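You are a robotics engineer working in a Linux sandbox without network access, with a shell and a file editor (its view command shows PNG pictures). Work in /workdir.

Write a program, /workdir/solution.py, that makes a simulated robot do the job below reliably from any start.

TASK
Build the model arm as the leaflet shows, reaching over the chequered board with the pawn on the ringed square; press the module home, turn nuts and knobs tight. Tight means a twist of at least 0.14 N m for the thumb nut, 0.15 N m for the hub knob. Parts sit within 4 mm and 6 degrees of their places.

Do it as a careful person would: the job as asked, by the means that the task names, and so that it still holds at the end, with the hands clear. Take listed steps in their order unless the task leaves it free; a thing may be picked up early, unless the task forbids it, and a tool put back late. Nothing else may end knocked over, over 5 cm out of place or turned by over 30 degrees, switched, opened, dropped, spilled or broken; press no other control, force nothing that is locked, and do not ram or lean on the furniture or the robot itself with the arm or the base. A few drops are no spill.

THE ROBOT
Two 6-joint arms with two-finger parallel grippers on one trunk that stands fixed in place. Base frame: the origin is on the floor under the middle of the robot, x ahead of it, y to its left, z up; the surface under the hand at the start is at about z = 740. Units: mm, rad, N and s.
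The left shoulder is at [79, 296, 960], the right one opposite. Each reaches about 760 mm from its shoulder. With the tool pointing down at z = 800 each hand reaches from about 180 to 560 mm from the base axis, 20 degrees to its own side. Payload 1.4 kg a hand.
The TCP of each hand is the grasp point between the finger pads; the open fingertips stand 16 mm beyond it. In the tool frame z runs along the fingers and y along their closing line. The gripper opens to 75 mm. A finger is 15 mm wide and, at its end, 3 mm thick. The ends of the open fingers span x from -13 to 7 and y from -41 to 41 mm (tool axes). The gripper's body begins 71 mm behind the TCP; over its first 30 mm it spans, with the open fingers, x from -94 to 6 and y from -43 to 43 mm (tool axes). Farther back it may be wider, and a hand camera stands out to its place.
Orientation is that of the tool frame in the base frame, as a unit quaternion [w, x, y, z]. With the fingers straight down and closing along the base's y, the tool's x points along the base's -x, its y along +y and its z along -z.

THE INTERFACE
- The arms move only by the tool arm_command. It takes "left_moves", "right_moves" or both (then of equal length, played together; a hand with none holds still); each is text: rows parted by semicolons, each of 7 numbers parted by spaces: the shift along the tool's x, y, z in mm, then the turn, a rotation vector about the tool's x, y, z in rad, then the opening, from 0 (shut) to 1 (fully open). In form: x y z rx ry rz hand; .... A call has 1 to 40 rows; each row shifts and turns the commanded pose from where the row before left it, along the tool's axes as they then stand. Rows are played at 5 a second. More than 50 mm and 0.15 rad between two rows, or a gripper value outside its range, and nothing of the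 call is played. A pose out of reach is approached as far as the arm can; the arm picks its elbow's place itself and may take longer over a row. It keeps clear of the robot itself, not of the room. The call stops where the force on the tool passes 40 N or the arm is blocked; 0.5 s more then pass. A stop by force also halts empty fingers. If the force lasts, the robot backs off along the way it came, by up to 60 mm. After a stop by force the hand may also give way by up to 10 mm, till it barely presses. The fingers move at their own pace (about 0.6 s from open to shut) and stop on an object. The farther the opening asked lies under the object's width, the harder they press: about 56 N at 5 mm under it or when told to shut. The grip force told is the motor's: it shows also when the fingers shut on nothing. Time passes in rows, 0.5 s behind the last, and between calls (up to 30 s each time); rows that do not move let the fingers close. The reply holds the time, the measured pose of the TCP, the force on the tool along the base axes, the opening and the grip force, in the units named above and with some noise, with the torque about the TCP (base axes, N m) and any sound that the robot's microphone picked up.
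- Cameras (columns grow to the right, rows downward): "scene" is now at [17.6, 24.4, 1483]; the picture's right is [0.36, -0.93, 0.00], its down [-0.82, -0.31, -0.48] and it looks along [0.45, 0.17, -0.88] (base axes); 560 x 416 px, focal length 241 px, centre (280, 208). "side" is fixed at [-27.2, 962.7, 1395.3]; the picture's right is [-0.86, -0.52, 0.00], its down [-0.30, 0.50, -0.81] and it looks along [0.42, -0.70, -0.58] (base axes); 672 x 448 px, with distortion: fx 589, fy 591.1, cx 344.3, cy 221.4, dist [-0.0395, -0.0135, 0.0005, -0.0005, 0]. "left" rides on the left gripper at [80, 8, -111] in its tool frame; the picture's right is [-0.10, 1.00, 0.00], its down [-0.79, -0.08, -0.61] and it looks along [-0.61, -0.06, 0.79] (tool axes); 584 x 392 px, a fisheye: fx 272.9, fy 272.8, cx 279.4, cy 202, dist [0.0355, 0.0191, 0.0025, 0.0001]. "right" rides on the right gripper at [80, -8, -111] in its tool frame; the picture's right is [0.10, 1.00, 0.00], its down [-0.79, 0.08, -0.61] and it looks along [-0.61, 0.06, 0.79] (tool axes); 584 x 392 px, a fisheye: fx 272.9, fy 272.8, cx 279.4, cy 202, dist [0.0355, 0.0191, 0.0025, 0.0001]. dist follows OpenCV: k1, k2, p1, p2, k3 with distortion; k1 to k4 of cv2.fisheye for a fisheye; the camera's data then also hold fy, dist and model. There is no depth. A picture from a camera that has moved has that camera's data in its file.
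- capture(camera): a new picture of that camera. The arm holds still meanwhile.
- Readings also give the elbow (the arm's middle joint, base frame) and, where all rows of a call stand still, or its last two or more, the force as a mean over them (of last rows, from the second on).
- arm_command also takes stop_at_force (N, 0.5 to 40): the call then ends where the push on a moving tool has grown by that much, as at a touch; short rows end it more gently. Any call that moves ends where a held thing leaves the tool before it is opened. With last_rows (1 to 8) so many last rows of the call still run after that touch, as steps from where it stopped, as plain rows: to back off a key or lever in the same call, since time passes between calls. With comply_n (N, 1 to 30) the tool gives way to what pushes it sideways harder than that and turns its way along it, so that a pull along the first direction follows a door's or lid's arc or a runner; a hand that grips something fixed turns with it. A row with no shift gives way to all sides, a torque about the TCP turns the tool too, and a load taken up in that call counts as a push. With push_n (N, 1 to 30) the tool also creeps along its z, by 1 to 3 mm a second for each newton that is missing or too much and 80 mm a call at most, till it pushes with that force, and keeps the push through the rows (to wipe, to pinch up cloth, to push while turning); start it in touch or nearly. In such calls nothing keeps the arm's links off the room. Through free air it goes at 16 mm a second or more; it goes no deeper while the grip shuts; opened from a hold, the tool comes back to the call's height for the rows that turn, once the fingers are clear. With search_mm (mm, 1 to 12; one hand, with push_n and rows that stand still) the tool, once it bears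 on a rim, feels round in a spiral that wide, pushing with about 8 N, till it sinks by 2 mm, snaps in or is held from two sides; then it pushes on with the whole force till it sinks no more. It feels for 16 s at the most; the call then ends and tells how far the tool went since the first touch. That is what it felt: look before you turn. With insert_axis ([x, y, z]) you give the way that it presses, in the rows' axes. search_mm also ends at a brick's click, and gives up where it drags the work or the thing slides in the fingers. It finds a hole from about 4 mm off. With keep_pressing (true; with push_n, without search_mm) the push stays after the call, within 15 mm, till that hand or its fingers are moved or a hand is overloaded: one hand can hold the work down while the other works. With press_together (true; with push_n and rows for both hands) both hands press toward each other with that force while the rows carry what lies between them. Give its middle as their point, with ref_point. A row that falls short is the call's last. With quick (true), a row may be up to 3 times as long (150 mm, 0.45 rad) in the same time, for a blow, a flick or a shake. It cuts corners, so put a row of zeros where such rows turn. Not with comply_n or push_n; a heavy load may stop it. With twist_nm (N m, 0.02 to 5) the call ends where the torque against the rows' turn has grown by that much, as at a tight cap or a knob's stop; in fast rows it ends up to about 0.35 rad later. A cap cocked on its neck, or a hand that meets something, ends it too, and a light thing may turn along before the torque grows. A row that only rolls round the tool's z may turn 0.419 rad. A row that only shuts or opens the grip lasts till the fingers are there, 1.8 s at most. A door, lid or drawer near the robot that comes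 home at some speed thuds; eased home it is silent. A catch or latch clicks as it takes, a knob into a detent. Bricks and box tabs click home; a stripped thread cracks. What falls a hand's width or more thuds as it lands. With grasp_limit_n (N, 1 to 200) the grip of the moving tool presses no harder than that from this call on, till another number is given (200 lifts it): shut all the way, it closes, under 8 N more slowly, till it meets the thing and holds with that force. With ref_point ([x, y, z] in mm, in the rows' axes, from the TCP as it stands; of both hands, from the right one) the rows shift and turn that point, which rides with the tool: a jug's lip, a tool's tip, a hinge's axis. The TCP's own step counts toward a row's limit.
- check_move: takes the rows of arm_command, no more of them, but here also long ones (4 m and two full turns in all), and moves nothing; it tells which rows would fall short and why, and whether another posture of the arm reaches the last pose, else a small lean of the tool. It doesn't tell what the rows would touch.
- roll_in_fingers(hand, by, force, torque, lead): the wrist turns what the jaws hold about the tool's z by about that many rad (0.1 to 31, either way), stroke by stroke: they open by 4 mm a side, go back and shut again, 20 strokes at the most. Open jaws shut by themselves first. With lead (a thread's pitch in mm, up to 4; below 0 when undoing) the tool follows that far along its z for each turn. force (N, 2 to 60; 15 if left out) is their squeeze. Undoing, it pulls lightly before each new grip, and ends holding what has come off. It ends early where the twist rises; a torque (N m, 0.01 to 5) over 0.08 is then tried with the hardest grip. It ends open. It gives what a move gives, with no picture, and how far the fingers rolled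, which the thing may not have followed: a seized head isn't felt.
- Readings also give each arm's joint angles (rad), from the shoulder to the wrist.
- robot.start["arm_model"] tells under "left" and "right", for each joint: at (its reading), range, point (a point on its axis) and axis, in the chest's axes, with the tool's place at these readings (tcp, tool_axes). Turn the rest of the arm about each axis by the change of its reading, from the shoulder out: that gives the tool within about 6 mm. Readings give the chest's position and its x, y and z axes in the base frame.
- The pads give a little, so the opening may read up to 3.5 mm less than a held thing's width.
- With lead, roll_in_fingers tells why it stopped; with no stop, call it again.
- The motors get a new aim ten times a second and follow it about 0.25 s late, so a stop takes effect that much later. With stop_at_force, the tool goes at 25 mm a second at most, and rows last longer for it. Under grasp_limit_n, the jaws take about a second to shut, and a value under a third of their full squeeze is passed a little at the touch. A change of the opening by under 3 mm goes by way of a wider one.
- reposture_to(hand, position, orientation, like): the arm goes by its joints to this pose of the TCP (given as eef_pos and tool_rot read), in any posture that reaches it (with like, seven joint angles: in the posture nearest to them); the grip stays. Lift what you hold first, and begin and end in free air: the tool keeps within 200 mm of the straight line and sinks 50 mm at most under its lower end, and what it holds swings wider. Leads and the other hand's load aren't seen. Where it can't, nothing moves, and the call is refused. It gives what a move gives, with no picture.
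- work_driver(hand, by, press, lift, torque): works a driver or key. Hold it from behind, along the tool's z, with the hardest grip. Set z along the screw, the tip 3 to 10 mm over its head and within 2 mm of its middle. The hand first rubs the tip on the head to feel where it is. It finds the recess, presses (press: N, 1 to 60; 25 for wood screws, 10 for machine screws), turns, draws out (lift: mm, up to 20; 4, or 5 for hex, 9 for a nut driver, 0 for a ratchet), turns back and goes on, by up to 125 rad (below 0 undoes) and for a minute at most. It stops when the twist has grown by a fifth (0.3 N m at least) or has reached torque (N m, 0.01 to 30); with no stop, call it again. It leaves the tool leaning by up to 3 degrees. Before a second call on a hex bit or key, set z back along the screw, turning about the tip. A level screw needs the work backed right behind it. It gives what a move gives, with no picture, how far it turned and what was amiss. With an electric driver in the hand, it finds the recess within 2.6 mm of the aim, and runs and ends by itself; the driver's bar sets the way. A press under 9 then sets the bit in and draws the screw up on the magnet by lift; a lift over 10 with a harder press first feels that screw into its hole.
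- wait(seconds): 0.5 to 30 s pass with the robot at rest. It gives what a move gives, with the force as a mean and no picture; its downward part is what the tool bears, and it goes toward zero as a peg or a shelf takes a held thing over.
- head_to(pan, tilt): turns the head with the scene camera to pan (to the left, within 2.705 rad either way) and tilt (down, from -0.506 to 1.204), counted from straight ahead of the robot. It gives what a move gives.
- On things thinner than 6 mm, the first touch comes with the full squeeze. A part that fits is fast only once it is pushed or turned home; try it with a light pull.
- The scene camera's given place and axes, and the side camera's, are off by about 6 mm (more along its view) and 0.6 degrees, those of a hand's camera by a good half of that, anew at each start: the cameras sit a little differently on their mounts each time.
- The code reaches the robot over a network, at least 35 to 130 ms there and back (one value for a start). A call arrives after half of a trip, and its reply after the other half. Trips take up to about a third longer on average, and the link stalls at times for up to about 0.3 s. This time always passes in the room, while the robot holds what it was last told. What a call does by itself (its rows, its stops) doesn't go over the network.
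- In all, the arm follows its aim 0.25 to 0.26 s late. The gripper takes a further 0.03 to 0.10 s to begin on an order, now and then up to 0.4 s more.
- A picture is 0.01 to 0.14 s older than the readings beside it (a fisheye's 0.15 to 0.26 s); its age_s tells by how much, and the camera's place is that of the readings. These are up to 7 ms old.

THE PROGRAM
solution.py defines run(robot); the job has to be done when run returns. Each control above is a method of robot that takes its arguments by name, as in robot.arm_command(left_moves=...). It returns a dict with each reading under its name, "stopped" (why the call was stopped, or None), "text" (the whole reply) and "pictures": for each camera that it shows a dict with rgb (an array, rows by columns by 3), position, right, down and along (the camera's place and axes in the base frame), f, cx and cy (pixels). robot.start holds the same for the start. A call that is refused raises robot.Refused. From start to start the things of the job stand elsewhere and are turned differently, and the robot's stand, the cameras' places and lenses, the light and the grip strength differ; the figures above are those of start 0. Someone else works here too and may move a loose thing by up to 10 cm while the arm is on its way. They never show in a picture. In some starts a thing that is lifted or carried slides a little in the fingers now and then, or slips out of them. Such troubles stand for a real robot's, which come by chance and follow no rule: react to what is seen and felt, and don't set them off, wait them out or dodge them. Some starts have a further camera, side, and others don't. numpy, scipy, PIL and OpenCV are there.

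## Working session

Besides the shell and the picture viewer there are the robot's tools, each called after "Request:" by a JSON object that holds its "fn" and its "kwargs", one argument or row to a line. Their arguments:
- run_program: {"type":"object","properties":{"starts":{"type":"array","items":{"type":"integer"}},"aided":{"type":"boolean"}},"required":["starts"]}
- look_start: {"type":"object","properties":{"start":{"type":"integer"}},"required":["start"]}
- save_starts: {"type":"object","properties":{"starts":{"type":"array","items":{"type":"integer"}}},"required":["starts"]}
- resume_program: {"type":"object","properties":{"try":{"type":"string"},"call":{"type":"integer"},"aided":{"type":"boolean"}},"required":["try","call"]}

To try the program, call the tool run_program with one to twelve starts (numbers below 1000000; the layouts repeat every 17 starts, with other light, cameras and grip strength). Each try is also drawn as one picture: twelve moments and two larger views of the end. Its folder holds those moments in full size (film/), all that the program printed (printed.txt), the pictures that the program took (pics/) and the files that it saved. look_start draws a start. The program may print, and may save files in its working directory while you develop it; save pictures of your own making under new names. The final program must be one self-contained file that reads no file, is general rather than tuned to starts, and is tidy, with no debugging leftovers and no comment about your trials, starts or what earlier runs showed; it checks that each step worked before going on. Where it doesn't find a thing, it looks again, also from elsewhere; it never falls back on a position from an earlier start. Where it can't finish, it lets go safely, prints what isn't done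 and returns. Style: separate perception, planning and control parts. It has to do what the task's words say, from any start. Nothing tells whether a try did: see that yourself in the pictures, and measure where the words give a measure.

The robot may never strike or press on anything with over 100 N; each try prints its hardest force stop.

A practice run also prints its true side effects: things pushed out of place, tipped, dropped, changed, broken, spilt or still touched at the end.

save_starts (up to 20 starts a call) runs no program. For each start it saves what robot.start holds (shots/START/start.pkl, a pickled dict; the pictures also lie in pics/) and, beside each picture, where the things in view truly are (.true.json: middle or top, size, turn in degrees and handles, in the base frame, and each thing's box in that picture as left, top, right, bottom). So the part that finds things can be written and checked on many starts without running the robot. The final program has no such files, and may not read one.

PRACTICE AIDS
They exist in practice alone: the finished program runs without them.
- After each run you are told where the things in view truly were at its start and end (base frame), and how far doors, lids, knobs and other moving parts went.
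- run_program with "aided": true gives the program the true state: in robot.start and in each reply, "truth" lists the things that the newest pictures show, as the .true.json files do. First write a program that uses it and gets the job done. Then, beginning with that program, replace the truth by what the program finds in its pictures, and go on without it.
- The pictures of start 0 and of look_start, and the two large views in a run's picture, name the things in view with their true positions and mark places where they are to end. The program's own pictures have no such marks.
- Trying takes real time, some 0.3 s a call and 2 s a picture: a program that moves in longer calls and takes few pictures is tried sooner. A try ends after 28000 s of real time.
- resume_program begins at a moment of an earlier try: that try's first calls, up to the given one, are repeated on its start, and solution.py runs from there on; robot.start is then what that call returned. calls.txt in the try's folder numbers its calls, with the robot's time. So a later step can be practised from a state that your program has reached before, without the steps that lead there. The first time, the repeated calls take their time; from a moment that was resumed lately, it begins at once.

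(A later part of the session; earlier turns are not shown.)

```bash
cd /workdir; cat src/j_builder.py
```

```text
# =============================================================================
# Control: handling the parts
# =============================================================================

FULL_GRIP = 200
SEATED, ALMOST_SEATED = 1.2, 3.0
WIDEST_CIRCLE = 7.6
PRESS_FORCES = (7, 14, 22)
TOUCH_FORCE = 4.0
TIGHT_TWIST = 0.22  # N m, well over what the nuts and knobs need
MOST_TURNS = 11
FAINT_SUPPORT = 0.33


class Fitter(Scout):
    """Picks parts up, feels them into their seats and turns them tight."""

    def landmarks(self, step):
        return dict.fromkeys(step.landmarks, SHAKE)

    # ----- picking up

    def berth(self, step):
        pose = self.belief.pose(step.name)
        if tilt_of(pose) > 30 * DEG:
            return Berth(pose)
        if STAND in self.world.shapes and norm(pose[:2, 3] - self.belief.pose(STAND)[:2, 3]) < 8:
            return Berth(pose, STAND_DEPTH)
        aside, height = self.world.misfit(step)[:2]
        return Berth(pose, max(step.entry + step.hurdle - height, 0) * (aside < 12))

    def pick(self, step, transfer):
        arms, belief, thing, side, grip = self.arms, self.belief, step.name, transfer.side, transfer.grip
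        self.tried_grips.append((side, grip))
        source = self.berth(step)
        rise = headroom(transfer.kind, grip, Berth(source.pose))
        self.travel(side, raised(source.pose @ transfer.approach, rise), transfer.pick_opening)
        self.confirm(step, source)
        goal = belief.pose(thing) @ transfer.approach
        if norm(goal[:2, 3] - belief.tool(side)[:2, 3]) > 3:
            arms.move(side, raised(goal, rise - 4))
        self.descend(goal, grounded=grip.tip < 3)
        self.shut_on(grip)
        self.attach(step, transfer)
        self.rise(source.depth + HOVER + 4, pace=10)

    def confirm(self, step, source):
        """Looks whether a part is still at its berth, and learns its pose there."""
        upsets = {STAND: on_table(8, 10)} if source.depth == STAND_DEPTH else {}
        fit = self.look({**upsets, step.name: on_table(8, 10)})[step.name]
        if not fit.good:
            self.world.lose(step.name, *upsets)
            raise Setback("the part is not where it was")
        change = step_between(source.pose, self.belief.pose(step.name))
        if norm(change[:3]) > 7 or norm(change[3:]) > 8 * DEG * max(step.kind.turns - 2, 1):
            raise Setback("the part has moved")

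    def descend(self, goal, grounded):
        """Lowers the open hand to a pose; `grounded` fingertips go on till they touch."""
        arms, side = self.arms, self.side
        for height in (8, 3.5, 0, 0):
            arms.move(side, raised(goal, height - 2.5 * (grounded and not height)), pace=10)
            offset = step_between(goal, self.belief.tool(side))
            log('  descend', sv(offset), arms.lift_force(side))  #DEV
            if offset[2] < (0.3 if grounded else 1.5):
                return
        if offset[2] > 2.5:
            raise Setback("the fingers have landed on something")

    def shut_on(self, grip):
        self.arms.set_opening(self.side, 0, grasp_limit_n=FULL_GRIP)
        log('  shut', self.arms.width(self.side), grip.width)  #DEV
        if not max(grip.width - 5, 1) < self.arms.width(self.side) < grip.width + 3:
            raise Setback("the fingers have missed the part")

    def attach(self, step, transfer):
        """Notes that a part now rides in a hand, squared and centred by the jaws."""
        belief, thing, side, grip = self.belief, step.name, transfer.side, transfer.grip
        tool = belief.tool(side)
        pose = belief.pose(thing) @ transfer.approach @ inverse(transfer.grasp)
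        middle = transform(pose @ inverse(transfer.kind.lie), (grip.x, grip.y, grip.tip + 3))
        across = pose[:3, :3] @ transfer.grasp[:3, 1]
        flat = grip.across != "any" and transfer.kind.turns != ROUND
        twist = np.cross(across, tool[:3, 1])
        pose = turned(pose, twist if flat else twist * (1, 1, 0), middle)
        pose = shifted(pose, -tool[:3, 1] * ((middle - tool[:3, 3]) @ tool[:3, 1]))
        belief.put(thing, pose, spread(0.01, 0.01), side, side)
        axes = np.c_[np.cross(tool[:3, 1], UP), tool[:3, 1], UP]
        rough = 3 if grip.swing or grip.roll else 1
        belief.loosen([thing], rough ** 2 * spread([1.0, 0.4, 0.7], [0.7, 1.0, 0.7 if flat else 2], axes), middle)
        self.held = thing

    # ----- putting in place

    def carry(self, pose, **options):
        """Takes the held part straight to a pose."""
        self.arms.move(self.side, self.tool_for(pose), **options)

    def tool_for(self, pose):
        return pose @ inverse(self.belief.poses[self.held])

    def offset_from(self, seat):
        return step_between(seat, self.belief.pose(self.held))

    def look_at_load(self, landmarks):
        tool = self.belief.tool(self.side)
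        lever = step_carrier(self.belief.pose(self.held)[:3, 3] - transform(tool, (0, 0, 10)))
        slip = lever @ spread([3, 0.4, 3], [2, 8, 3], tool) @ lever.T
        fit = self.look({**landmarks, self.held: slip})[self.held]
        if fit.support < FAINT_SUPPORT and fit.samples > 40:
            raise Setback("the part is not seen in the fingers")

    def set_down(self, step, pose, opening):
        """Puts the held part on the table."""
        self.travel(self.side, self.tool_for(raised(pose, HOVER + 4)))
        self.line_up(pose, 0)
        self.touch_down(pose)
        rest = lie_at(step.kind, pose).settled(self.belief.pose(step.name))
        self.release(step, opening, rest, on_table(2, 3), None)

    def push(self, step, side, tools):
        """Pushes a bar over the table with the shut fingers, and looks where it has gone."""
        arms, belief, source = self.arms, self.belief, self.berth(step)
        log(' push', side, tools[0][:3, 3], tools[-1][:3, 3] - tools[0][:3, 3], tools[0][:3, 2], tools[0][:3, 0])  #DEV
        self.travel(side, raised(tools[0], HOVER + 4), 0)
        self.confirm(step, source)
        first, *others = (shifted(tool, (belief.pose(step.name) - source.pose)[:3, 3]) for tool in tools)
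        with contextlib.suppress(OutOfReach):
            arms.move(side, raised(first, HOVER))
            self.descend(first, grounded=True)
            for tool in others:
                arms.move(side, raised(tool, 1), pace=5)
                log('  push', sv(step_between(tool, belief.tool(side))), arms.lift_force(side))  #DEV
                check(self, step.name)  #DEV
        arms.relax(side)
        self.rise(25)
        self.world.lose(step.name)
        self.seek(step)

    def release(self, step, opening, pose, doubt, base, depth=0.0):
        """Lets go of the held part, which then has this pose, and lifts the hand clear of it."""
        tips = transform(self.belief.tool(self.side), (0, 0, FINGERTIP))[2] - 5
        self.arms.relax(self.side)
        self.belief.put(step.name, pose, doubt, base)
        self.held = None
        self.arms.set_opening(self.side, opening)
        self.rise(max(step.kind.shape.at(pose).height, pose[2, 3] + depth) + HOVER - tips, rest=1)

    def insert(self, step, pose, opening):
        """Brings the held part over its seat, turned as this pose is, feels it in and lets go."""
        world = self.world
        turn = nearest_turn(step.kind, world.seat(step), pose)
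        self.arms.heard_snap = False
        for _ in range(4):
            with contextlib.suppress(OutOfReach):
                if self.offer(step, turn):
                    break
            self.arms.relax(self.side)
            self.rise(max(step.entry + step.hurdle + HOVER - self.offset_from(world.seat(step))[2], 0), pace=8)
            self.belief.loosen([self.held], spread(0.3, 0.7))
            world.jostle(step.base)
        else:
            raise Setback("the part does not go in")
        if step is not STOWING:
            world.mounted.append(step.name)
        self.release(step, opening, raised(world.seat(step), step.drive * (step.kind in SCREWED)),
                     spread([0.7, 0.7, 0.7], [1, 1, 2]), step.base, step.entry + step.hurdle)
        world.jostle(step.base)

    def offer(self, step, turn):
        """Makes one try at getting the held part on to its seat; tells whether it has got there."""
        self.travel(self.side, self.vantage(step, self.world.seat(step) @ turn))
        self.look_at_load(self.landmarks(step))
        check(self, step.name)  #DEV
        seat = self.world.seat(step) @ turn
        self.line_up(seat @ level_pose(z=step.entry), step.hurdle)
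        if not step.entry:
            self.touch_down(seat)
            return True
        return (self.feel_in(step.kind, seat @ level_pose(z=step.drive), step.entry - step.drive)
                and (step.kind is not MODULE or self.press_home(seat)))

    def vantage(self, step, seat):
        """A tool pose that has the held part over its seat and the seat's rim or pins in view."""
        side = self.side
        marks = self.world.all_but(step.name).edges[:, :3]
        local = transform(inverse(seat), marks)
        marks = marks[(np.abs(local[:, 2] - step.entry) < 3) & (norm(local[:, :2]) < step.kind.shape.radius + 3)]
        width = round(self.arms.width(side))
        return self.planner(step.name).vantage(
            side, self.tool_for(raised(seat, step.entry + step.hurdle + HOVER)), hand_hull(width) + self.load(),
            hand_shape(width) + self.load(), self.belief.poses[CAMERAS[side]], marks)

    def line_up(self, mouth, hurdle):
        """Brings the held part over the mouth, and lowers it, correcting, till it is about to touch."""
        for _ in range(2):
            if norm(self.offset_from(mouth)[:2]) > 4:
                self.carry(raised(mouth, hurdle + HOVER - 2))
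        for height in (6, 4, 2.5, 2, 1.5):
            self.carry(raised(mouth, height))
            offset = self.offset_from(mouth)
            log('  line', sv(offset), self.arms.lift_force(self.side))  #DEV
            check(self, self.held, False)  #DEV
            touching = offset[2] < 0.8 or height < 4 and self.arms.lift_force(self.side) > TOUCH_FORCE
            if touching or offset[2] < 4 and norm(offset[:2]) < 0.9:
                break

    def touch_down(self, pose):
        """Lowers the held part till it has a pose or bears on what is under it."""
        for depth in (3.5, 5.5):
            if self.offset_from(pose)[2] > SEATED and self.arms.lift_force(self.side) < TOUCH_FORCE:
                self.carry(raised(pose, -depth), pace=4, free=False)
                log('  touch', sv(self.offset_from(pose)), self.arms.lift_force(self.side))  #DEV

    def feel_in(self, kind, seat, entry):
        """Lowers the held part, and rubs it round in widening circles where it sticks.

        On the rim the hand corrects its aim; once the part is in, the hand gives way to it.
        """
        lowest = self.offset_from(seat)[2]
        radius, force, aim = 0.0, 0.0, np.zeros(3)
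        for _ in range(30):
            way = 1 if radius else min(7 if lowest > entry - 1 else 12, lowest + 3.5)
            end = self.rub(kind, shifted(seat @ level_pose(z=lowest - way), aim), radius, force)
            offset = transform(inverse(seat), self.belief.pose(self.held)[:3, 3])
            astray = seat[:3, :2] @ offset[:2]
            sunk, lowest = lowest - offset[2], min(lowest, offset[2])
            inside, push = lowest < entry - 2.5, self.arms.lift_force(self.side)
            log('  feel r%.1f' % radius, sv(self.offset_from(seat)), push, force, aim)  #DEV
            check(self, self.held, False)  #DEV
            if inside and norm(astray) > 4.5 + 0.4 * radius:
                return False
            if lowest < SEATED or lowest < ALMOST_SEATED and radius > 2:
                return True
            aim += 0.5 * (astray - 0.3 * end - aim) if inside else 0.4 * (0.7 * end - astray)
            if sunk > (2 if radius else 0.55 * way):
                radius = force = 0.0
            elif not radius and push < 1.2 and force < 0.5:
                force += 0.8
            else:
                force = np.clip(force + 0.4 * ((2.2 if inside else 1.2) - push), 0.8, 4)
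                radius = max(radius + 1, 1.5)
            if radius > WIDEST_CIRCLE:
                break
        return kind in SCREWED and inside

    def rub(self, kind, pose, radius, force):
        """Presses the held part toward a pose, circling and twisting; returns where the circle ends."""
        arms, side = self.arms, self.side
        centre = stepped(arms.command_for(side, self.tool_for(pose)), force * arms.sag(side, pose[:3, 3]))
        if not radius:
            arms.glide(side, centre, 4)
            return np.zeros(3)
        pivot = centre[:3, 3] + pose[:3, 3] - self.tool_for(pose)[:3, 3]
        twist = min(0.45 * radius / kind.shape.radius, 8 * DEG) * (kind.turns != ROUND)
        angles = 8.8 * radius + 0.88 * np.arange(10)
        shifts = radius * np.c_[np.cos(angles), np.sin(angles), 0 * angles]
        arms.play({side: [shifted(turned(centre, UP * twist * np.sin(1.37 * angle), pivot), shift)
                          for angle, shift in zip(angles, shifts)]})
        return shifts[-1]

    def press_home(self, seat):
        """Presses the held part harder and harder till it snaps in."""
        arms, side = self.arms, self.side
        for force in PRESS_FORCES:
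            if not arms.heard_snap:
                arms.glide(side, stepped(arms.reading(side), force * arms.sag(side, seat[:3, 3])), 6)
                log('  press', force, sv(self.offset_from(seat)), arms.reply[side + '_force'])  #DEV
        return arms.heard_snap

    # ----- turning

    def screw(self, step):
        """Turns a nut or knob down, stroke by stroke, till it is tight on two strokes running."""
        arms, world = self.arms, self.world
        grip = Grip(0, 0, "y", step.kind.grips[0].width, 6.5)
        seat = levelled(world.seat(step))
        side, first, angle = self.planner(step.name).stroke(grip, seat)
        if not angle:
            raise Setback("there is no room to turn it")
        log(' stroke', side, angle / DEG, np.arccos(-first[2, 2]) / DEG)  #DEV
        grasp, opening = inverse(seat) @ first, grip.width + 2 * STROKE_GAP
        pace = min(0.4, 22 / (44 + 200 * norm(first[:2, 2])))
        self.travel(side, raised(first, 26), opening)
        resisted = False
        for stroke in range(int(2 * np.pi * MOST_TURNS / angle)):
            if stroke % 5 == 0:
                world.jostle((*step.landmarks, BOARD)[0])
                self.look(self.landmarks(step))
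                seat[:3, 3] = world.seat(step)[:3, 3]
            if stroke == 0:
                arms.move(side, raised(seat @ grasp, 20))
                self.descend(seat @ grasp, False)
            self.settle(seat @ grasp)
            self.shut_on(grip)
            stopped = self.turn(seat, grasp, *((min(angle, 0.9), 0.1) if resisted else (angle, pace)))
            check(self, step.base)  #DEV
            arms.set_opening(side, opening)
            if stopped and resisted:
                self.belief.put(step.name, world.seat(step), spread(0.5, 1), step.base)
                return self.rise(26, rest=1)
            resisted = stopped
            self.turn_back(seat, grasp, pace)
        raise Setback("it does not get tight")

    def settle(self, goal):
        """Corrects the hand's pose if it has come to rest too far from the goal."""
        for _ in range(2):
            offset = step_between(goal, self.belief.tool(self.side))
            log('  settle', sv(offset))  #DEV
            if norm(offset[:3]) < 2.5:
                return
            self.arms.move(self.side, goal)

    def turn(self, seat, grasp, angle, pace):
        """Turns the shut hand clockwise about the seat; tells whether the twist has stopped it."""
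        tools = [seat @ level_pose(z=-1.5 * share, yaw=-share * angle) @ grasp
                 for share in eased(int(angle / pace) + 1)]
        try:
            self.arms.play({self.side: [self.arms.command_for(self.side, tool) for tool in tools]},
                           quick=pace > ROW_TURN, twist_nm=TIGHT_TWIST)
        except OutOfReach:
            pass
        except Setback as stop:
            if "torque grew" in str(stop):
                return True
            if "left the tool" not in str(stop):
                raise
        log('  turned', self.arms.width(self.side), sv(step_between(tools[-1], self.belief.tool(self.side))), self.arms.reply[self.side + '_torque'][2])  #DEV
        return False

    def turn_back(self, seat, grasp, pace):
        """Swings the open hand back round the seat to where its strokes begin."""
        arms, side = self.arms, self.side
        angle = wrap(-yaw_of(inverse(seat) @ self.belief.tool(side) @ inverse(grasp)) - 2) + 2
        tools = [seat @ level_pose(yaw=(share - 1) * angle) @ grasp for share in eased(int(abs(angle) / pace) + 1)]
        with contextlib.suppress(OutOfReach):
            arms.play({side: [arms.command_for(side, tool) for tool in tools]}, quick=True)
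            arms.retrim(side, 0.5)

    def straighten(self, step):
        """Turns a link, within the play of its hub, to the way that the leaflet shows it."""
        arms, belief, thing = self.arms, self.belief, step.name
        straight_pose = belief.pose(thing) @ level_pose(yaw=-self.world.skew(thing))
        transfer = self.planner(thing).transfer(step.kind, Berth(belief.pose(thing)), Berth(straight_pose))
        log(' straighten', thing, self.world.skew(thing) / DEG, transfer and (transfer.side, transfer.grip))  #DEV
        if not transfer or transfer.grip.askew:
            return
        side = transfer.side
        self.travel(side, raised(belief.pose(thing) @ transfer.grasp, 30), transfer.pick_opening)
        self.look({thing: SHAKE})
        self.descend(belief.pose(thing) @ transfer.grasp, False)
        self.shut_on(transfer.grip)
        goal = belief.pose(thing) @ level_pose(yaw=-self.world.skew(thing)) @ transfer.grasp
        goal[2, 3] = belief.tool(side)[2, 3]
        for _ in range(3):
            arms.move(side, goal)
            log('  twisted', sv(step_between(goal, belief.tool(side))), arms.reply[side + '_torque'][2])  #DEV
        arms.relax(side)
        arms.set_opening(side, transfer.pick_opening)
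        self.world.move(thing, belief.pose(thing) @ level_pose(yaw=-self.world.skew(thing)), on_table(0.3, 2))
        self.rise(30, rest=1)
        self.look({thing: SHAKE})
        log(' skew', self.world.skew(thing) / DEG)  #DEV
        check(self, thing)  #DEV


# =============================================================================
# Control: the job
# =============================================================================

ATTEMPTS = 8
MOST_MOVES, MOST_PUSHES = 6, 9
GROSS_MISFIT = np.array([4.5, 5.0, 8 * DEG])
LARGEST_SKEW = 1.5 * DEG


class Builder(Fitter):
    """Takes the leaflet's steps in their order, and takes each up again till it has worked."""

    def planner_when_due(self, step):
        """A planner for a step's part, with the parts of all earlier steps in their places."""
        earlier = [other for other in STEPS[:STEPS.index(step)] if other.name not in self.world.mounted]
        planner = self.planner(step.name, *(other.name for other in earlier))
        model = joined(other.kind.shape.at(self.world.leaflet_seat(other.name)) for other in earlier)
        return Planner(planner.reaches, planner.things + model)

    def draw_nearer(self, step):
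        """Pushes a bar that is hard to pick up to a place where that is easier."""
        for _ in range(MOST_PUSHES * (step.kind in BARS)):
            planner, source = self.planner(step.name), self.berth(step)
            pickup = planner.transfer(step.kind, source, None)
            cost = pickup.cost if pickup else np.inf
            push = cost > HARD_PICKUP and planner.first_push(step.kind, source.pose, cost - 0.3)
            log(' push?', cost, source.pose[:2, 3], yaw_of(source.pose) / DEG) if cost > HARD_PICKUP else 0  #DEV
            if not push:
                return
            self.push(step, *push)

    def fetch(self, step):
        """Brings a part nearer beforehand if the growing model would make it hard to pick up."""
        self.draw_nearer(step)
        source, now, later = self.berth(step), self.planner(step.name), self.planner_when_due(step)
        kind = lie_at(step.kind, source.pose)
        pickup = now.transfer(kind, source, None)
        if not pickup or kind is not step.kind:
            return
        when_due = later.transfer(kind, source, None, pickup.cost + 0.5)
        if when_due and not later.is_tight(when_due, source):
            return
        target = Berth(self.world.leaflet_seat(step.name), step.entry + step.hurdle)
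        for leg in now.detour(kind, source, target, self.world.table, later)[:1]:
            log('== fetch', step.name, leg.side, leg.cost, leg.grip, leg.target.pose[:3, 3])  #DEV
            self.pick(step, leg)
            self.set_down(step, leg.target.pose, leg.release_opening)

    def place(self, step):
        """Takes a part to its seat; if need be, it is first stood up or put down on the way."""
        world, thing = self.world, step.name
        self.draw_nearer(step)
        for _ in range(MOST_MOVES):
            source, target = self.berth(step), Berth(world.seat(step), step.entry + step.hurdle)
            planner, kind = self.planner(thing), lie_at(step.kind, source.pose)
            fallen = step.kind not in (kind, MODEL_GRIPPER)
            route = planner.righting(kind, source, world.table) if fallen else planner.route(kind, source, target, world.table)
            log('==', thing, 'FALLEN' * fallen, [(t.side, round(t.cost, 1), tuple(round(x, 2) if isinstance(x, float) else x for x in vars(t.grip).values()), round(np.arcsin(-(kind.lie @ t.grasp)[2, 0]) / DEG)) for t in route])  #DEV
            leg = route[0] if route else planner.turnabout(kind, source, world.table)
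            if not leg:
                break
            self.pick(step, leg)
            if len(route) == 1 and not fallen:
                return self.insert(step, leg.target.pose, leg.release_opening)
            self.set_down(step, leg.target.pose, leg.release_opening)
            if kind is not step.kind:
                world.lose(thing)
                self.seek(step)
        raise Setback("no hand can take it to its place")

    def inspect(self, step):
        """Looks whether a part is on its seat, in case of doubt also from other sides."""
        world, thing = self.world, step.name
        point, best = world.seat(step)[:3, 3], 0.0
        drive = np.array([0, step.drive / 2, 0])
        for aside in (0, 70, -70):
            if aside and not self.overlook(self.side, point, aside, 10):
                continue
            fit = self.look({**self.landmarks(step), thing: spread([2, 2, 4], [4, 4, 5])})[thing]
            log(' misfit', fit.good, world.misfit(step) / (1, 1, DEG))  #DEV
            check(self, thing)  #DEV
            best = max(best, fit.support)
            seated = (np.abs(world.misfit(step) - drive) < GROSS_MISFIT + drive).all()
            if seated and best > GOOD_SUPPORT - 0.08 * bool(aside):
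                return
        world.mounted.remove(thing)
        if best < GOOD_SUPPORT:
            world.lose(thing)
        raise Setback("the part does not sit right")

    def note_drop(self, step):
        """Works out where to look for a part that has left the fingers."""
        world, self.held = self.world, None
        if world.misfit(step)[0] < 6:
            self.belief.put(step.name, world.seat(step) @ level_pose(z=step.drive), spread(1, 2), step.base)
            world.mounted.append(step.name)
        elif self.berth(step).depth == STAND_DEPTH:
            self.belief.put(step.name, raised(self.belief.pose(STAND), STAND_FLOOR), spread(1, 2), STAND)
        else:
            world.lose(step.name)

    def recover(self, step, setback):
        """Leaves the working hand empty and clear after a setback."""
        arms, side = self.arms, self.side
        if side:
            arms.relax(side)
            if self.held and arms.width(side) < 1.5:
                self.note_drop(step)
            if not self.held and not arms.openings[side]:
                arms.set_opening(side, min(arms.width(side) + 12, FULL_OPENING))
            self.rise(self.berth(step).depth + 5 if self.held else 25)
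        if isinstance(setback, BoardLost):
            self.refind_board()
        if self.held:
            self.put_aside(step)

    def put_aside(self, step):
        """Puts the held part down where it can be picked up anew."""
        width = round(self.arms.width(self.side))
        opening, grasp = min(width + 12, FULL_OPENING), inverse(self.belief.poses[self.held])
        if step.kind is MODEL_GRIPPER and STAND in self.world.shapes:
            reach = self.belief.reach(self.side)
            poses = self.world.seat(STOWING) @ [level_pose(yaw=yaw) for yaw in (0, np.pi)]
            costs = reach_cost(reach, poses @ grasp, STAND_DEPTH + HOVER)
            if costs.min() < np.inf:
                return self.insert(STOWING, poses[costs.argmin()], opening)
        spot = self.planner(self.held).resting_place(step.kind, self.side, grasp, width, self.world.table)
        if spot is None:
            raise Setback("there is no room to put the part down")
        self.set_down(step, spot.pose, opening)

    def persist(self, action, step):
        """Does something with a step's part, and after a setback does it again."""
        trouble = None
        self.tried_grips.clear()
        for _ in range(ATTEMPTS):
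            try:
                if trouble:
                    self.recover(step, trouble)
                if step.name not in self.world.shapes:
                    self.seek(step)
                return action(step)
            except Setback as setback:
                trouble = setback
                log('SETBACK', step.name, setback)  #DEV
        raise trouble

    def attempt(self, action, step):
        """Does something that the job can go on without."""
        try:
            self.persist(action, step)
        except Setback as setback:
            self.recover(step, setback)

    def mount(self, step):
        if step.name not in self.world.mounted:
            self.place(step)
        if step.kind in SCREWED:
            self.screw(step)
        else:
            self.inspect(step)

    def true_up(self):
        """Straightens the links that are mounted."""
        for step in [step for step in STEPS if step.kind in LINKS and step.name in self.world.mounted] * 3:
            if abs(self.world.skew(step.name)) > LARGEST_SKEW:
                self.attempt(self.straighten, step)

    def take_step(self, step):
        if step is STEPS[0] or step.kind is UPPER_ARM:
            for later in STEPS[STEPS.index(step) + 1:]:
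                if later.name in self.world.shapes:
                    self.attempt(self.fetch, later)
        self.persist(self.mount, step)
        if step.kind is HUB_KNOB or step is STEPS[-1]:
            self.true_up()

    def withdraw(self, step, setback):
        """Puts down what is held and takes the hands clear, as far as that can be done."""
        for action in (lambda: self.recover(step, setback), self.park):
            try:
                action()
            except Setback as trouble:
                print(f"Could not withdraw fully: {trouble}.")


def run(robot):
    builder, remaining = Builder(robot), list(STEPS)
    try:
        builder.survey()
        while remaining:
            builder.take_step(remaining[0])
            print(f"In place: {remaining.pop(0).name}.")
        builder.park()
        print("The model arm is built.")
    except Setback as setback:
        print(f"Stopped: {setback}. Not done: {', '.join(step.name for step in remaining) or 'parking'}.")
        builder.withdraw(STEP_OF.get(builder.held, STEPS[-1]), setback)
```

```bash
cd /workdir; cat src/g_planning.py
```

```text
# =============================================================================
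# Planning: grasps, stopovers and paths
# =============================================================================

LEANS = np.array([-33, -24, -12, 0, 8, 16, 24, 32, 37, 41, 45, 50, 56]) * DEG
JAW_GAPS = (10.0, 6.0, 3.5)
HOVER = 12.0
LEAST_MARGIN = 0.04
DETOUR_COST = 1.2
EASY_PICKUP, HARD_PICKUP = 3.2, 4.5
PUSH_GAP, PUSH_COST, MOST_PUSH_PLANS = 3.0, 0.4, 150
LONGEST_STROKE = 200 * DEG
STROKE_GAP = 5.0
PATH_GAP, NARROW_GAP = 16.0, 7.0
CRUISE_HEIGHT = 45.0
JOINT_LEVERS = np.array([500, 450, 350, 250, 200, 120])
FURNITURE = (block(600, 0, 1000, 1800, TABLE_Z - 50, TABLE_Z) + block(0, 0, 356, 900, 600, 915)
             + block(0, 0, 100, 110, 900, 1500) + block(60, 300, 130, 130, 900, 1030)
             + block(60, -300, 130, 130, 900, 1030))


@dataclass
class Berth:
    """A pose of a part at rest, and how far it has to rise to come free."""
    pose: np.ndarray
    depth: float = 0.0


@dataclass
class Transfer:
    """One pick and place, with the tool's pose in the part's frame before and after the jaws shut."""
    cost: float
    side: str
    kind: Kind
    grip: Grip
    approach: np.ndarray
    grasp: np.ndarray
    target: Berth
    pick_opening: float
    release_opening: float


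def grasp_of(grip, yaw, lean, roll=0.0):
    """The tool's pose with the end of the fingers over the grip's middle, at the tips' height."""
    axes = rotation((0, 0, yaw)) @ rotation((roll, 0, 0)) @ leaning_axes(lean)
    anchor = axes @ (np.clip(lean / (8 * DEG), -4, 2.5) - 0.5, 0, FINGERTIP)
    lowest = min(axes[2] @ (x, side * (grip.width / 2 + 9), FINGERTIP)
                 for x in (-7, FINGER_FRONT) for side in (-1, 1))
    return make_pose((grip.x - anchor[0], grip.y - anchor[1], grip.tip - lowest), axes)


@cache
def grasps_of(kind):
    """Grips, each with a row of equivalent grasps: as the part is held, and as it is approached."""
    yaws = {"y": (0, 180), "x": (90, 270), "any": range(0, 360, 10)}
    symmetries = inverse(kind.lie) @ [level_pose(yaw=2 * np.pi * turn / kind.turns) for turn in range(kind.turns)]
    grips, *grasps = zip(*(
        (grip, symmetries @ grasp_of(grip, yaw * DEG, lean),
         symmetries @ grasp_of(grip, yaw * DEG + grip.swing, lean, grip.roll))
        for grip in kind.grips for yaw in yaws[grip.across]
        if yaw - yaws[grip.across][0] < 360 / kind.turns for lean in LEANS))
    return grips, *np.array(grasps)


def widest_opening(kind, grip, grasp):
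    """How far the hand can open at a grasp and stay clear of the rest of the part."""
    widest = 0
    for jaw_gap in sorted(JAW_GAPS):
        if kind.resting.gap(hand_hull(grip.width + 2 * jaw_gap), raised(kind.lie @ grasp, 2), 2) < 1.5:
            return widest
        widest = grip.width + 2 * jaw_gap
    return FULL_OPENING


def headroom(kind, grip, berth):
    """How far the hand rises at a berth to be clear of it, with the part or without."""
    return max(berth.depth, kind.resting.height - grip.tip) + HOVER


def reach_cost(reach, tools, rise):
    """How awkward tool poses are for an arm that also has to rise from them."""
    margin = np.minimum(*(reach.margin(tools + np.multiply.outer(height, level_pose(z=1) - np.eye(4)))
                          for height in (-6, rise)))
    lean = np.arccos(np.clip(-tools[..., 2, 2], -1, 1))
    cost = 0.8 * np.maximum(1 - margin / 0.16, 0) + (lean / (38 * DEG)) ** 2
    return np.where(margin > LEAST_MARGIN, cost, np.inf)


def free_spots(kind, things, table, turns):
    """Berths on the table, well clear of the things, before each arm and between the two."""
    blocked = (footprint(things) | (table == 0)).astype(np.float32)
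    half = int((kind.resting.radius + 30) / CELL)
    centred = level_pose(*-kind.resting.middle[:2])
    for yaw in np.arange(0, 359 / turns, 30) * DEG if kind is not MODEL_GRIPPER else ():
        turn = level_pose(yaw=yaw) @ centred
        cells = footprint(kind.resting.at(turn), -CELL * half, (2 * half + 1,) * 2)
        room = cv2.dilate(cells, round_kernel(18)).astype(np.float32)
        spots = MAP_CORNER + CELL * np.argwhere(cv2.filter2D(blocked, -1, room) < 0.5)
        anchors = (300, 0), (400, 0), (380, 280), (380, -280)
        for index in {norm(spots - anchor).argmin() for anchor in anchors if len(spots)}:
            yield Berth(level_pose(*spots[index], TABLE_Z) @ turn @ kind.lie)


def nearest_turn(kind, seat, pose):
    """The turn that leaves a part looking the same on its seat, and brings it nearest to a pose."""
    pitch = 2 * np.pi / kind.turns
    return level_pose(yaw=pitch * round(yaw_of(inverse(seat) @ pose) / pitch))


@cache
def pushing_hands():
    """Axes of a shut hand that leans about along x, each with points of the fingers below a bar's top."""
    tip, section = ([(x, side * outer, z) for x in (FINGER_FRONT, back) for side in (-1, 1)]
                    for z, back, _, outer in FINGER_SECTIONS[:2])
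    axes = np.array([rotation(UP * yaw * DEG) @ leaning_axes(lean * DEG) @ rotation(UP * roll * DEG)
                     for lean in range(12, 58, 3) for yaw in range(-32, 33, 8) for roll in range(-90, 91, 15)])
    points = np.linspace(tip, section, 16).reshape(-1, 3) @ axes.transpose(0, 2, 1)
    low = points[..., 2:] < points[..., 2:].min(1, keepdims=True) + BAR_HEIGHT - 1
    return axes, np.where(low, points, np.nan)


def pushes(kind, pose):
    """Pushes on a bar's ends and beside them: the spot, the way that it goes, and the bar's pose after it.

    A push away from the robot turns the bar; in any other the leaning fingers keep it from turning.
    """
    corners, across = kind.shape.solids[0], np.eye(3)["xy".index(kind.grips[0].across)]
    middle, half, along = corners.mean(0) * (1, 1, 0) + UP, np.ptp(corners, axis=0) / 2, np.cross(across, UP)
    for end, length in itertools.product((along, -along), (36, 18)):
        shift = pose[:3, :3] @ end * -2 * length
        yield transform(pose, middle + half * end), shift, shifted(pose, shift)
        for face in (across, -across):
            spot, shift = transform(pose, middle + half * (0.7 * end + face)), pose[:3, :3] @ face * -length
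            turn = np.cross(face, end) * np.arctan2(length, 1.4 * norm(half * end))
            pivot = transform(pose, middle - 0.7 * half * end)
            yield spot, shift, turned(pose, turn, pivot) if shift @ spot > 0 else shifted(pose, shift)


class Planner:
    """Plans for one part, among the things that stand round it; it shuns grips that were tried again."""

    def __init__(self, reaches, obstacles, tried=()):
        self.reaches, self.things, self.tried = reaches, obstacles, tried
        self.obstacles = obstacles + FURNITURE
        self._openings = {}

    def opening_at(self, tool, width, widest):
        """The cost of the tightness round a grip, and how far the hand can open there."""
        key = width, widest, *np.rint(tool[:3].ravel() * 50)
        if key not in self._openings:
            best = np.inf, None
            for cost, jaw_gap in zip((0, 0.1, 0.4), JAW_GAPS):
                opening = width + 2 * jaw_gap
                if cost >= best[0] or opening > widest:
                    continue
                gap = self.obstacles.gap(hand_hull(opening), raised(tool, 3), 4)
                if gap > 1.5 and self.obstacles.gap(hand_hull(opening), raised(tool, 35), 2) > 1.5:
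                    best = min(best, (cost + 0.3 * (4 - gap), opening))
            self._openings[key] = best
        return self._openings[key]

    def _best_turn(self, tools, costs, width, widest):
        """Cost, index and opening of the best of some equivalent tool poses."""
        best = np.inf, 0, None
        for index in np.argsort(costs):
            if costs[index] >= best[0]:
                break
            cost, opening = self.opening_at(tools[index], width, widest)
            if costs[index] + cost < best[0]:
                best = costs[index] + cost, index, opening
        return best

    def _options(self, kind, source, target):
        """Every hand and grasp with its least cost and, for both ends, its poses and costs."""
        grips, held, approached = grasps_of(kind)
        for side, reach in self.reaches.items():
            ends = []
            for berth, grasps, weight in ((source, approached, 0.6),
                                          (target, held, 1.0) if target else (source, approached, 1.0)):
                rise = np.array([[headroom(kind, grip, berth)] for grip in grips])
                ends += berth.pose @ grasps, weight * reach_cost(reach, berth.pose @ grasps, rise)
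            least = ends[1].min(1) + ends[3].min(1)
            for i in np.flatnonzero(least < np.inf):
                yield least[i] + self.grip_cost(side, grips[i]), side, grips[i], held[i], *(end[i] for end in ends)

    def grip_cost(self, side, grip):
        return grip.cost + 0.7 * max(self.tried.count((side, grip)) - 1, 0)

    def transfer(self, kind, source, target, limit=np.inf):
        """The best way, if any costs less than the limit, to take a part from one berth to another.

        With no target, it is the best way to pick the part up.
        """
        best = None
        options = sorted(self._options(kind, source, target), key=lambda option: option[0])
        for least, side, grip, held, picks, pick_costs, places, place_costs in options:
            if least >= limit:
                break
            span = (grip.width + 18 * abs(np.sin(grip.swing))) / np.cos(grip.swing)
            widest = widest_opening(kind, grip, held[0])
            pick_cost, i, pick_opening = self._best_turn(picks, pick_costs, round(span), widest)
            swung = picks[i] @ inverse(held[i])
            if pick_cost >= limit or grip.swing and self.things.gap(kind.shape, swung, 3) < 3:
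                continue
            place_cost, j, release_opening = self._best_turn(places, place_costs, grip.width, widest)
            if pick_cost + place_cost + self.grip_cost(side, grip) < limit:
                limit = pick_cost + place_cost + self.grip_cost(side, grip)
                best = Transfer(limit, side, kind, grip, inverse(source.pose) @ picks[i], held[i],
                                Berth(places[j] @ inverse(held[i]), (target or source).depth),
                                pick_opening, min(release_opening, grip.width + 12))
        return best

    def is_tight(self, pickup, source):
        """Whether a pickup needs the jaws askew, or leaves the hand little room to draw back."""
        tool = source.pose @ pickup.approach
        back = UP - self.reaches[pickup.side].arm.outward(tool[:3, 3])
        return pickup.grip.askew or self.things.gap(hand_hull(FULL_OPENING), shifted(tool, 70 * back), 20) < 20

    def route(self, kind, source, target, table):
        """The transfers to the target: one, or two by way of a stopover on the table."""
        direct = self.transfer(kind, source, target)
        limit = direct.cost - DETOUR_COST if direct else np.inf
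        return limit > 0.5 and self.detour(kind, source, target, table, self, limit) or [direct] * bool(direct)

    def detour(self, kind, source, target, table, later, limit=np.inf):
        """The best two transfers by way of a stopover; the planner `later` plans the second."""
        def least_cost(spot):
            return sum(min((option[0] for option in self._options(kind, *leg)), default=np.inf)
                       for leg in ((source, spot), (spot, target)))

        best = []
        spots = [(least_cost(spot), spot) for spot in free_spots(kind, self.things + later.things, table, kind.turns)]
        for least, spot in sorted(spots, key=lambda entry: entry[0]):
            first = least < limit - 0.2 and self.transfer(kind, source, spot, limit)
            second = first and later.transfer(kind, first.target, target, limit - first.cost)
            if second:
                best, limit = [first, second], first.cost + second.cost
        return best

    def righting(self, kind, source, table):
        """The transfers that turn a fallen part back by nearly a quarter turn; it tips the rest itself."""
        axis = unit(rotation_vector(inverse(kind.righted.lie) @ kind.lie))
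        tilted = [(tilt / 10, Berth(kind.shape.grounded(spot.pose @ make_pose(axes=rotation(axis * tilt * DEG)), TABLE_Z)))
                  for spot in free_spots(kind.righted, self.things, table, 1) for tilt in (8, 16)]
        direct = [(cost + leg.cost, leg) for cost, target in tilted if (leg := self.transfer(kind, source, target))]
        if direct:
            return [min(direct, key=lambda entry: entry[0])[1]]
        usable = [(cost + leg.cost, target) for cost, target in tilted if (leg := self.transfer(kind, target, None))]
        detours = (self.detour(kind, source, target, table, self)
                   for _, target in sorted(usable, key=lambda entry: entry[0]))
        return next(filter(None, detours), [])

    def turnabout(self, kind, source, table):
        """The transfer, if any, that leaves a part on the table turned as far as can be."""
        spots = sorted(free_spots(kind, self.things, table, 1), key=lambda spot: np.trace(inverse(source.pose) @ spot.pose))
        return next(filter(None, (self.transfer(kind, source, spot) for spot in spots)), None)

    def first_push(self, kind, pose, limit):
        """The first of some pushes, if any, that bring a bar to a pickup that costs less than the limit."""
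        def cell(pose):
            return *np.rint(pose[:2, 3] / 15), round(yaw_of(pose) / (9 * DEG))

        best, room = None, self.things.gap(kind.shape, pose, 12)
        queue, reached = [(pose, [])], {cell(pose)}
        for start, earlier in queue:
            if limit < EASY_PICKUP + PUSH_COST * len(earlier) or len(queue) > MOST_PUSH_PLANS:
                break
            for spot, shift, end in pushes(kind, start):
                free = cell(end) not in reached and self.things.gap(kind.shape, end, room) >= room
                if push := free and self._push(spot, shift):
                    reached.add(cell(end))
                    queue.append((end, earlier + [push]))
                    effort = PUSH_COST * (len(earlier) + 1)
                    if pickup := self.transfer(kind, Berth(end), None, limit - effort):
                        best, limit = (earlier + [push])[0], pickup.cost + effort
                        log('  pushes', len(earlier) + 1, limit, len(queue), end[:2, 3], yaw_of(end) / DEG)  #DEV
        return best

    def _push(self, spot, shift):
        """A hand, if any, and its poses to push with shut fingers from a spot along a shift."""
        way = unit(shift)
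        spots = np.linspace(spot - PUSH_GAP * way, spot + shift + PUSH_GAP * way, int(norm(shift) / 20) + 2)
        for side, reach in sorted(self.reaches.items(), key=lambda entry: entry[1].arm.radius_of(spot)):
            tools = [None]
            for point in spots:
                tools.append(self._fingers_at(reach, point, way, tools[-1]))
                if tools[-1] is None:
                    break
            else:
                return side, tools[1:]
        return None

    def _fingers_at(self, reach, point, way, like):
        """The best pose, if any, that has shut fingers with their foremost edge, as they go this way, at a point."""
        axes, points = pushing_hands()
        frame = level_pose(*point, np.arctan2(*reach.arm.outward(point)[1::-1]))
        foremost = points[range(len(axes)), np.nanargmax(points @ (way @ frame[:3, :3]), 1)]
        tools = np.tile(np.eye(4), (len(axes), 1, 1))
        tools[:, :3] = np.dstack([axes, -np.c_[foremost[:, :2], np.nanmin(points[..., 2], 1)]])
        tools = frame @ tools
        costs = reach_cost(reach, tools, HOVER)
        if like is not None:
            change = norm(norm((tools - like)[:, :3, :3]))
            costs += np.where(change < 0.45, change, np.inf)
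        return next((tools[i] for i in costs.argsort() if costs[i] < np.inf
                     and self.obstacles.gap(hand_hull(0, room=0), raised(tools[i], 1), 1) >= 1), None)

    def resting_place(self, kind, side, grasp, width, table):
        """The best spot on the table for a part that a hand holds by this grasp, or None."""
        def cost(spot):
            tool = spot.pose @ grasp
            return (reach_cost(self.reaches[side], tool, kind.shape.height + HOVER)
                    + self.opening_at(tool, width, FULL_OPENING)[0])

        for lie in lies_of(kind):
            spot = min(free_spots(lie, self.things, table, 1), key=cost, default=None)
            if spot and cost(spot) < np.inf:
                return spot
        return None

    def vantage(self, side, tool, hull, blinds, camera, marks):
        """A tool pose near this one from which its camera sees the marks past the blinds."""
        away = unit(tool[:3, :3] @ camera[:3, 3] * (-1, -1, 0))
        shifts = [away * ahead + np.cross(UP, away) * aside + UP * rise
                  for ahead in (0, 12) for aside in (0, -22, 22) for rise in (0, 10, 20)]

        def worth(shift):
            pose = shifted(tool, shift)
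            if shift.any() and (self.reaches[side].margin(pose) < LEAST_MARGIN
                                or self.obstacles.gap(hull, pose, 8) < 8):
                return -np.inf
            hidden = blinds.hides(transform(inverse(pose), marks), camera[:3, 3], 2.5)
            return -hidden.sum() / (len(marks) + 1) - norm(shift) / 100

        return shifted(tool, max(shifts, key=worth))

    def stroke(self, grip, seat):
        """The hand, its first pose and the angle of the best clockwise stroke on a nut or knob."""
        step, best = 10 * DEG, (0, None, None, 0)
        for lean, (side, reach) in itertools.product(sorted(LEANS, key=abs), self.reaches.items()):
            ease = np.cos(lean) ** 4
            if best[0] >= ease * LONGEST_STROKE:
                break
            tools = np.array([seat @ grasp_of(grip, -yaw, lean) for yaw in np.arange(36) * step])
            free = [cost < np.inf and self.obstacles.gap(hand_hull(grip.width + 2 * STROKE_GAP), tool, 4) > 3
                    for tool, cost in zip(tools, reach_cost(reach, tools, 22))]
            for first in range(len(tools)):
                angle = min((np.argmin(np.r_[np.roll(free, -first), False]) - 1) * step, LONGEST_STROKE)
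                if ease * angle > best[0]:
                    best = ease * angle, side, tools[first], angle
        return best[1:]

    def path(self, side, start, goal, hull, gap):
        """Joint angles to pass between two tool poses with a hull this far from everything, or None."""
        reach = self.reaches[side]
        ends = [(pose[:3, 3], self.obstacles.gap(hull, pose, gap)) for pose in (start, goal)]
        near = norm(goal[:2, 3] - start[:2, 3]) < 50
        lowest = max(start[2, 3], goal[2, 3], TABLE_Z + CRUISE_HEIGHT + hull.height)
        routes = ([lifted(reach, start, lowest + rise, radius), lifted(reach, goal, lowest + rise, radius)]
                  for rise in (10, 40, 70, 100, 140, 190) for radius in (np.inf, 420, 320))
        for vias in itertools.chain([[]] * int(near), routes):
            corners = reach.joints(np.array([start, *vias, goal]))
            if not np.isnan(corners).any() and all(reach.margin(via) > 0 for via in vias):
                if all(self._leg_is_clear(reach, *leg, hull, gap, ends) for leg in itertools.pairwise(corners)):
                    return corners
        return self.path(side, start, goal, hull, NARROW_GAP) if gap > NARROW_GAP else None

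    def _leg_is_clear(self, reach, first, last, hull, gap, ends):
        count = int(norm((last - first) * JOINT_LEVERS) / 18) + 2
        for joints in np.linspace(first, last, count)[1:]:
            tool = reach.forward(joints)
            needed = min(gap, *(room - 2 + 0.12 * norm(tool[:2, 3] - end[:2]) for end, room in ends))
            if self.obstacles.gap(hull, tool, max(needed, 1)) < needed:
                return False
        return True


def lifted(reach, tool, height, radius):
    """A tool pose at this height and within this radius, leaning as little more as need be."""
    out = reach.arm.outward(tool[:3, 3])
    excess = max((tool[:3, 3] - reach.arm.base) @ out - radius, 0)
    tool = shifted(tool, UP * (height - tool[2, 3]) - out * excess)
    poses = [turned(tool, np.cross(out, UP) * lean * DEG, tool[:3, 3])
             for lean in (0, 6, -6, 12, -12, 20, 30, 40, 50, 60, 75)]
    return poses[np.argmax(reach.margin(poses) > LEAST_MARGIN)]
```

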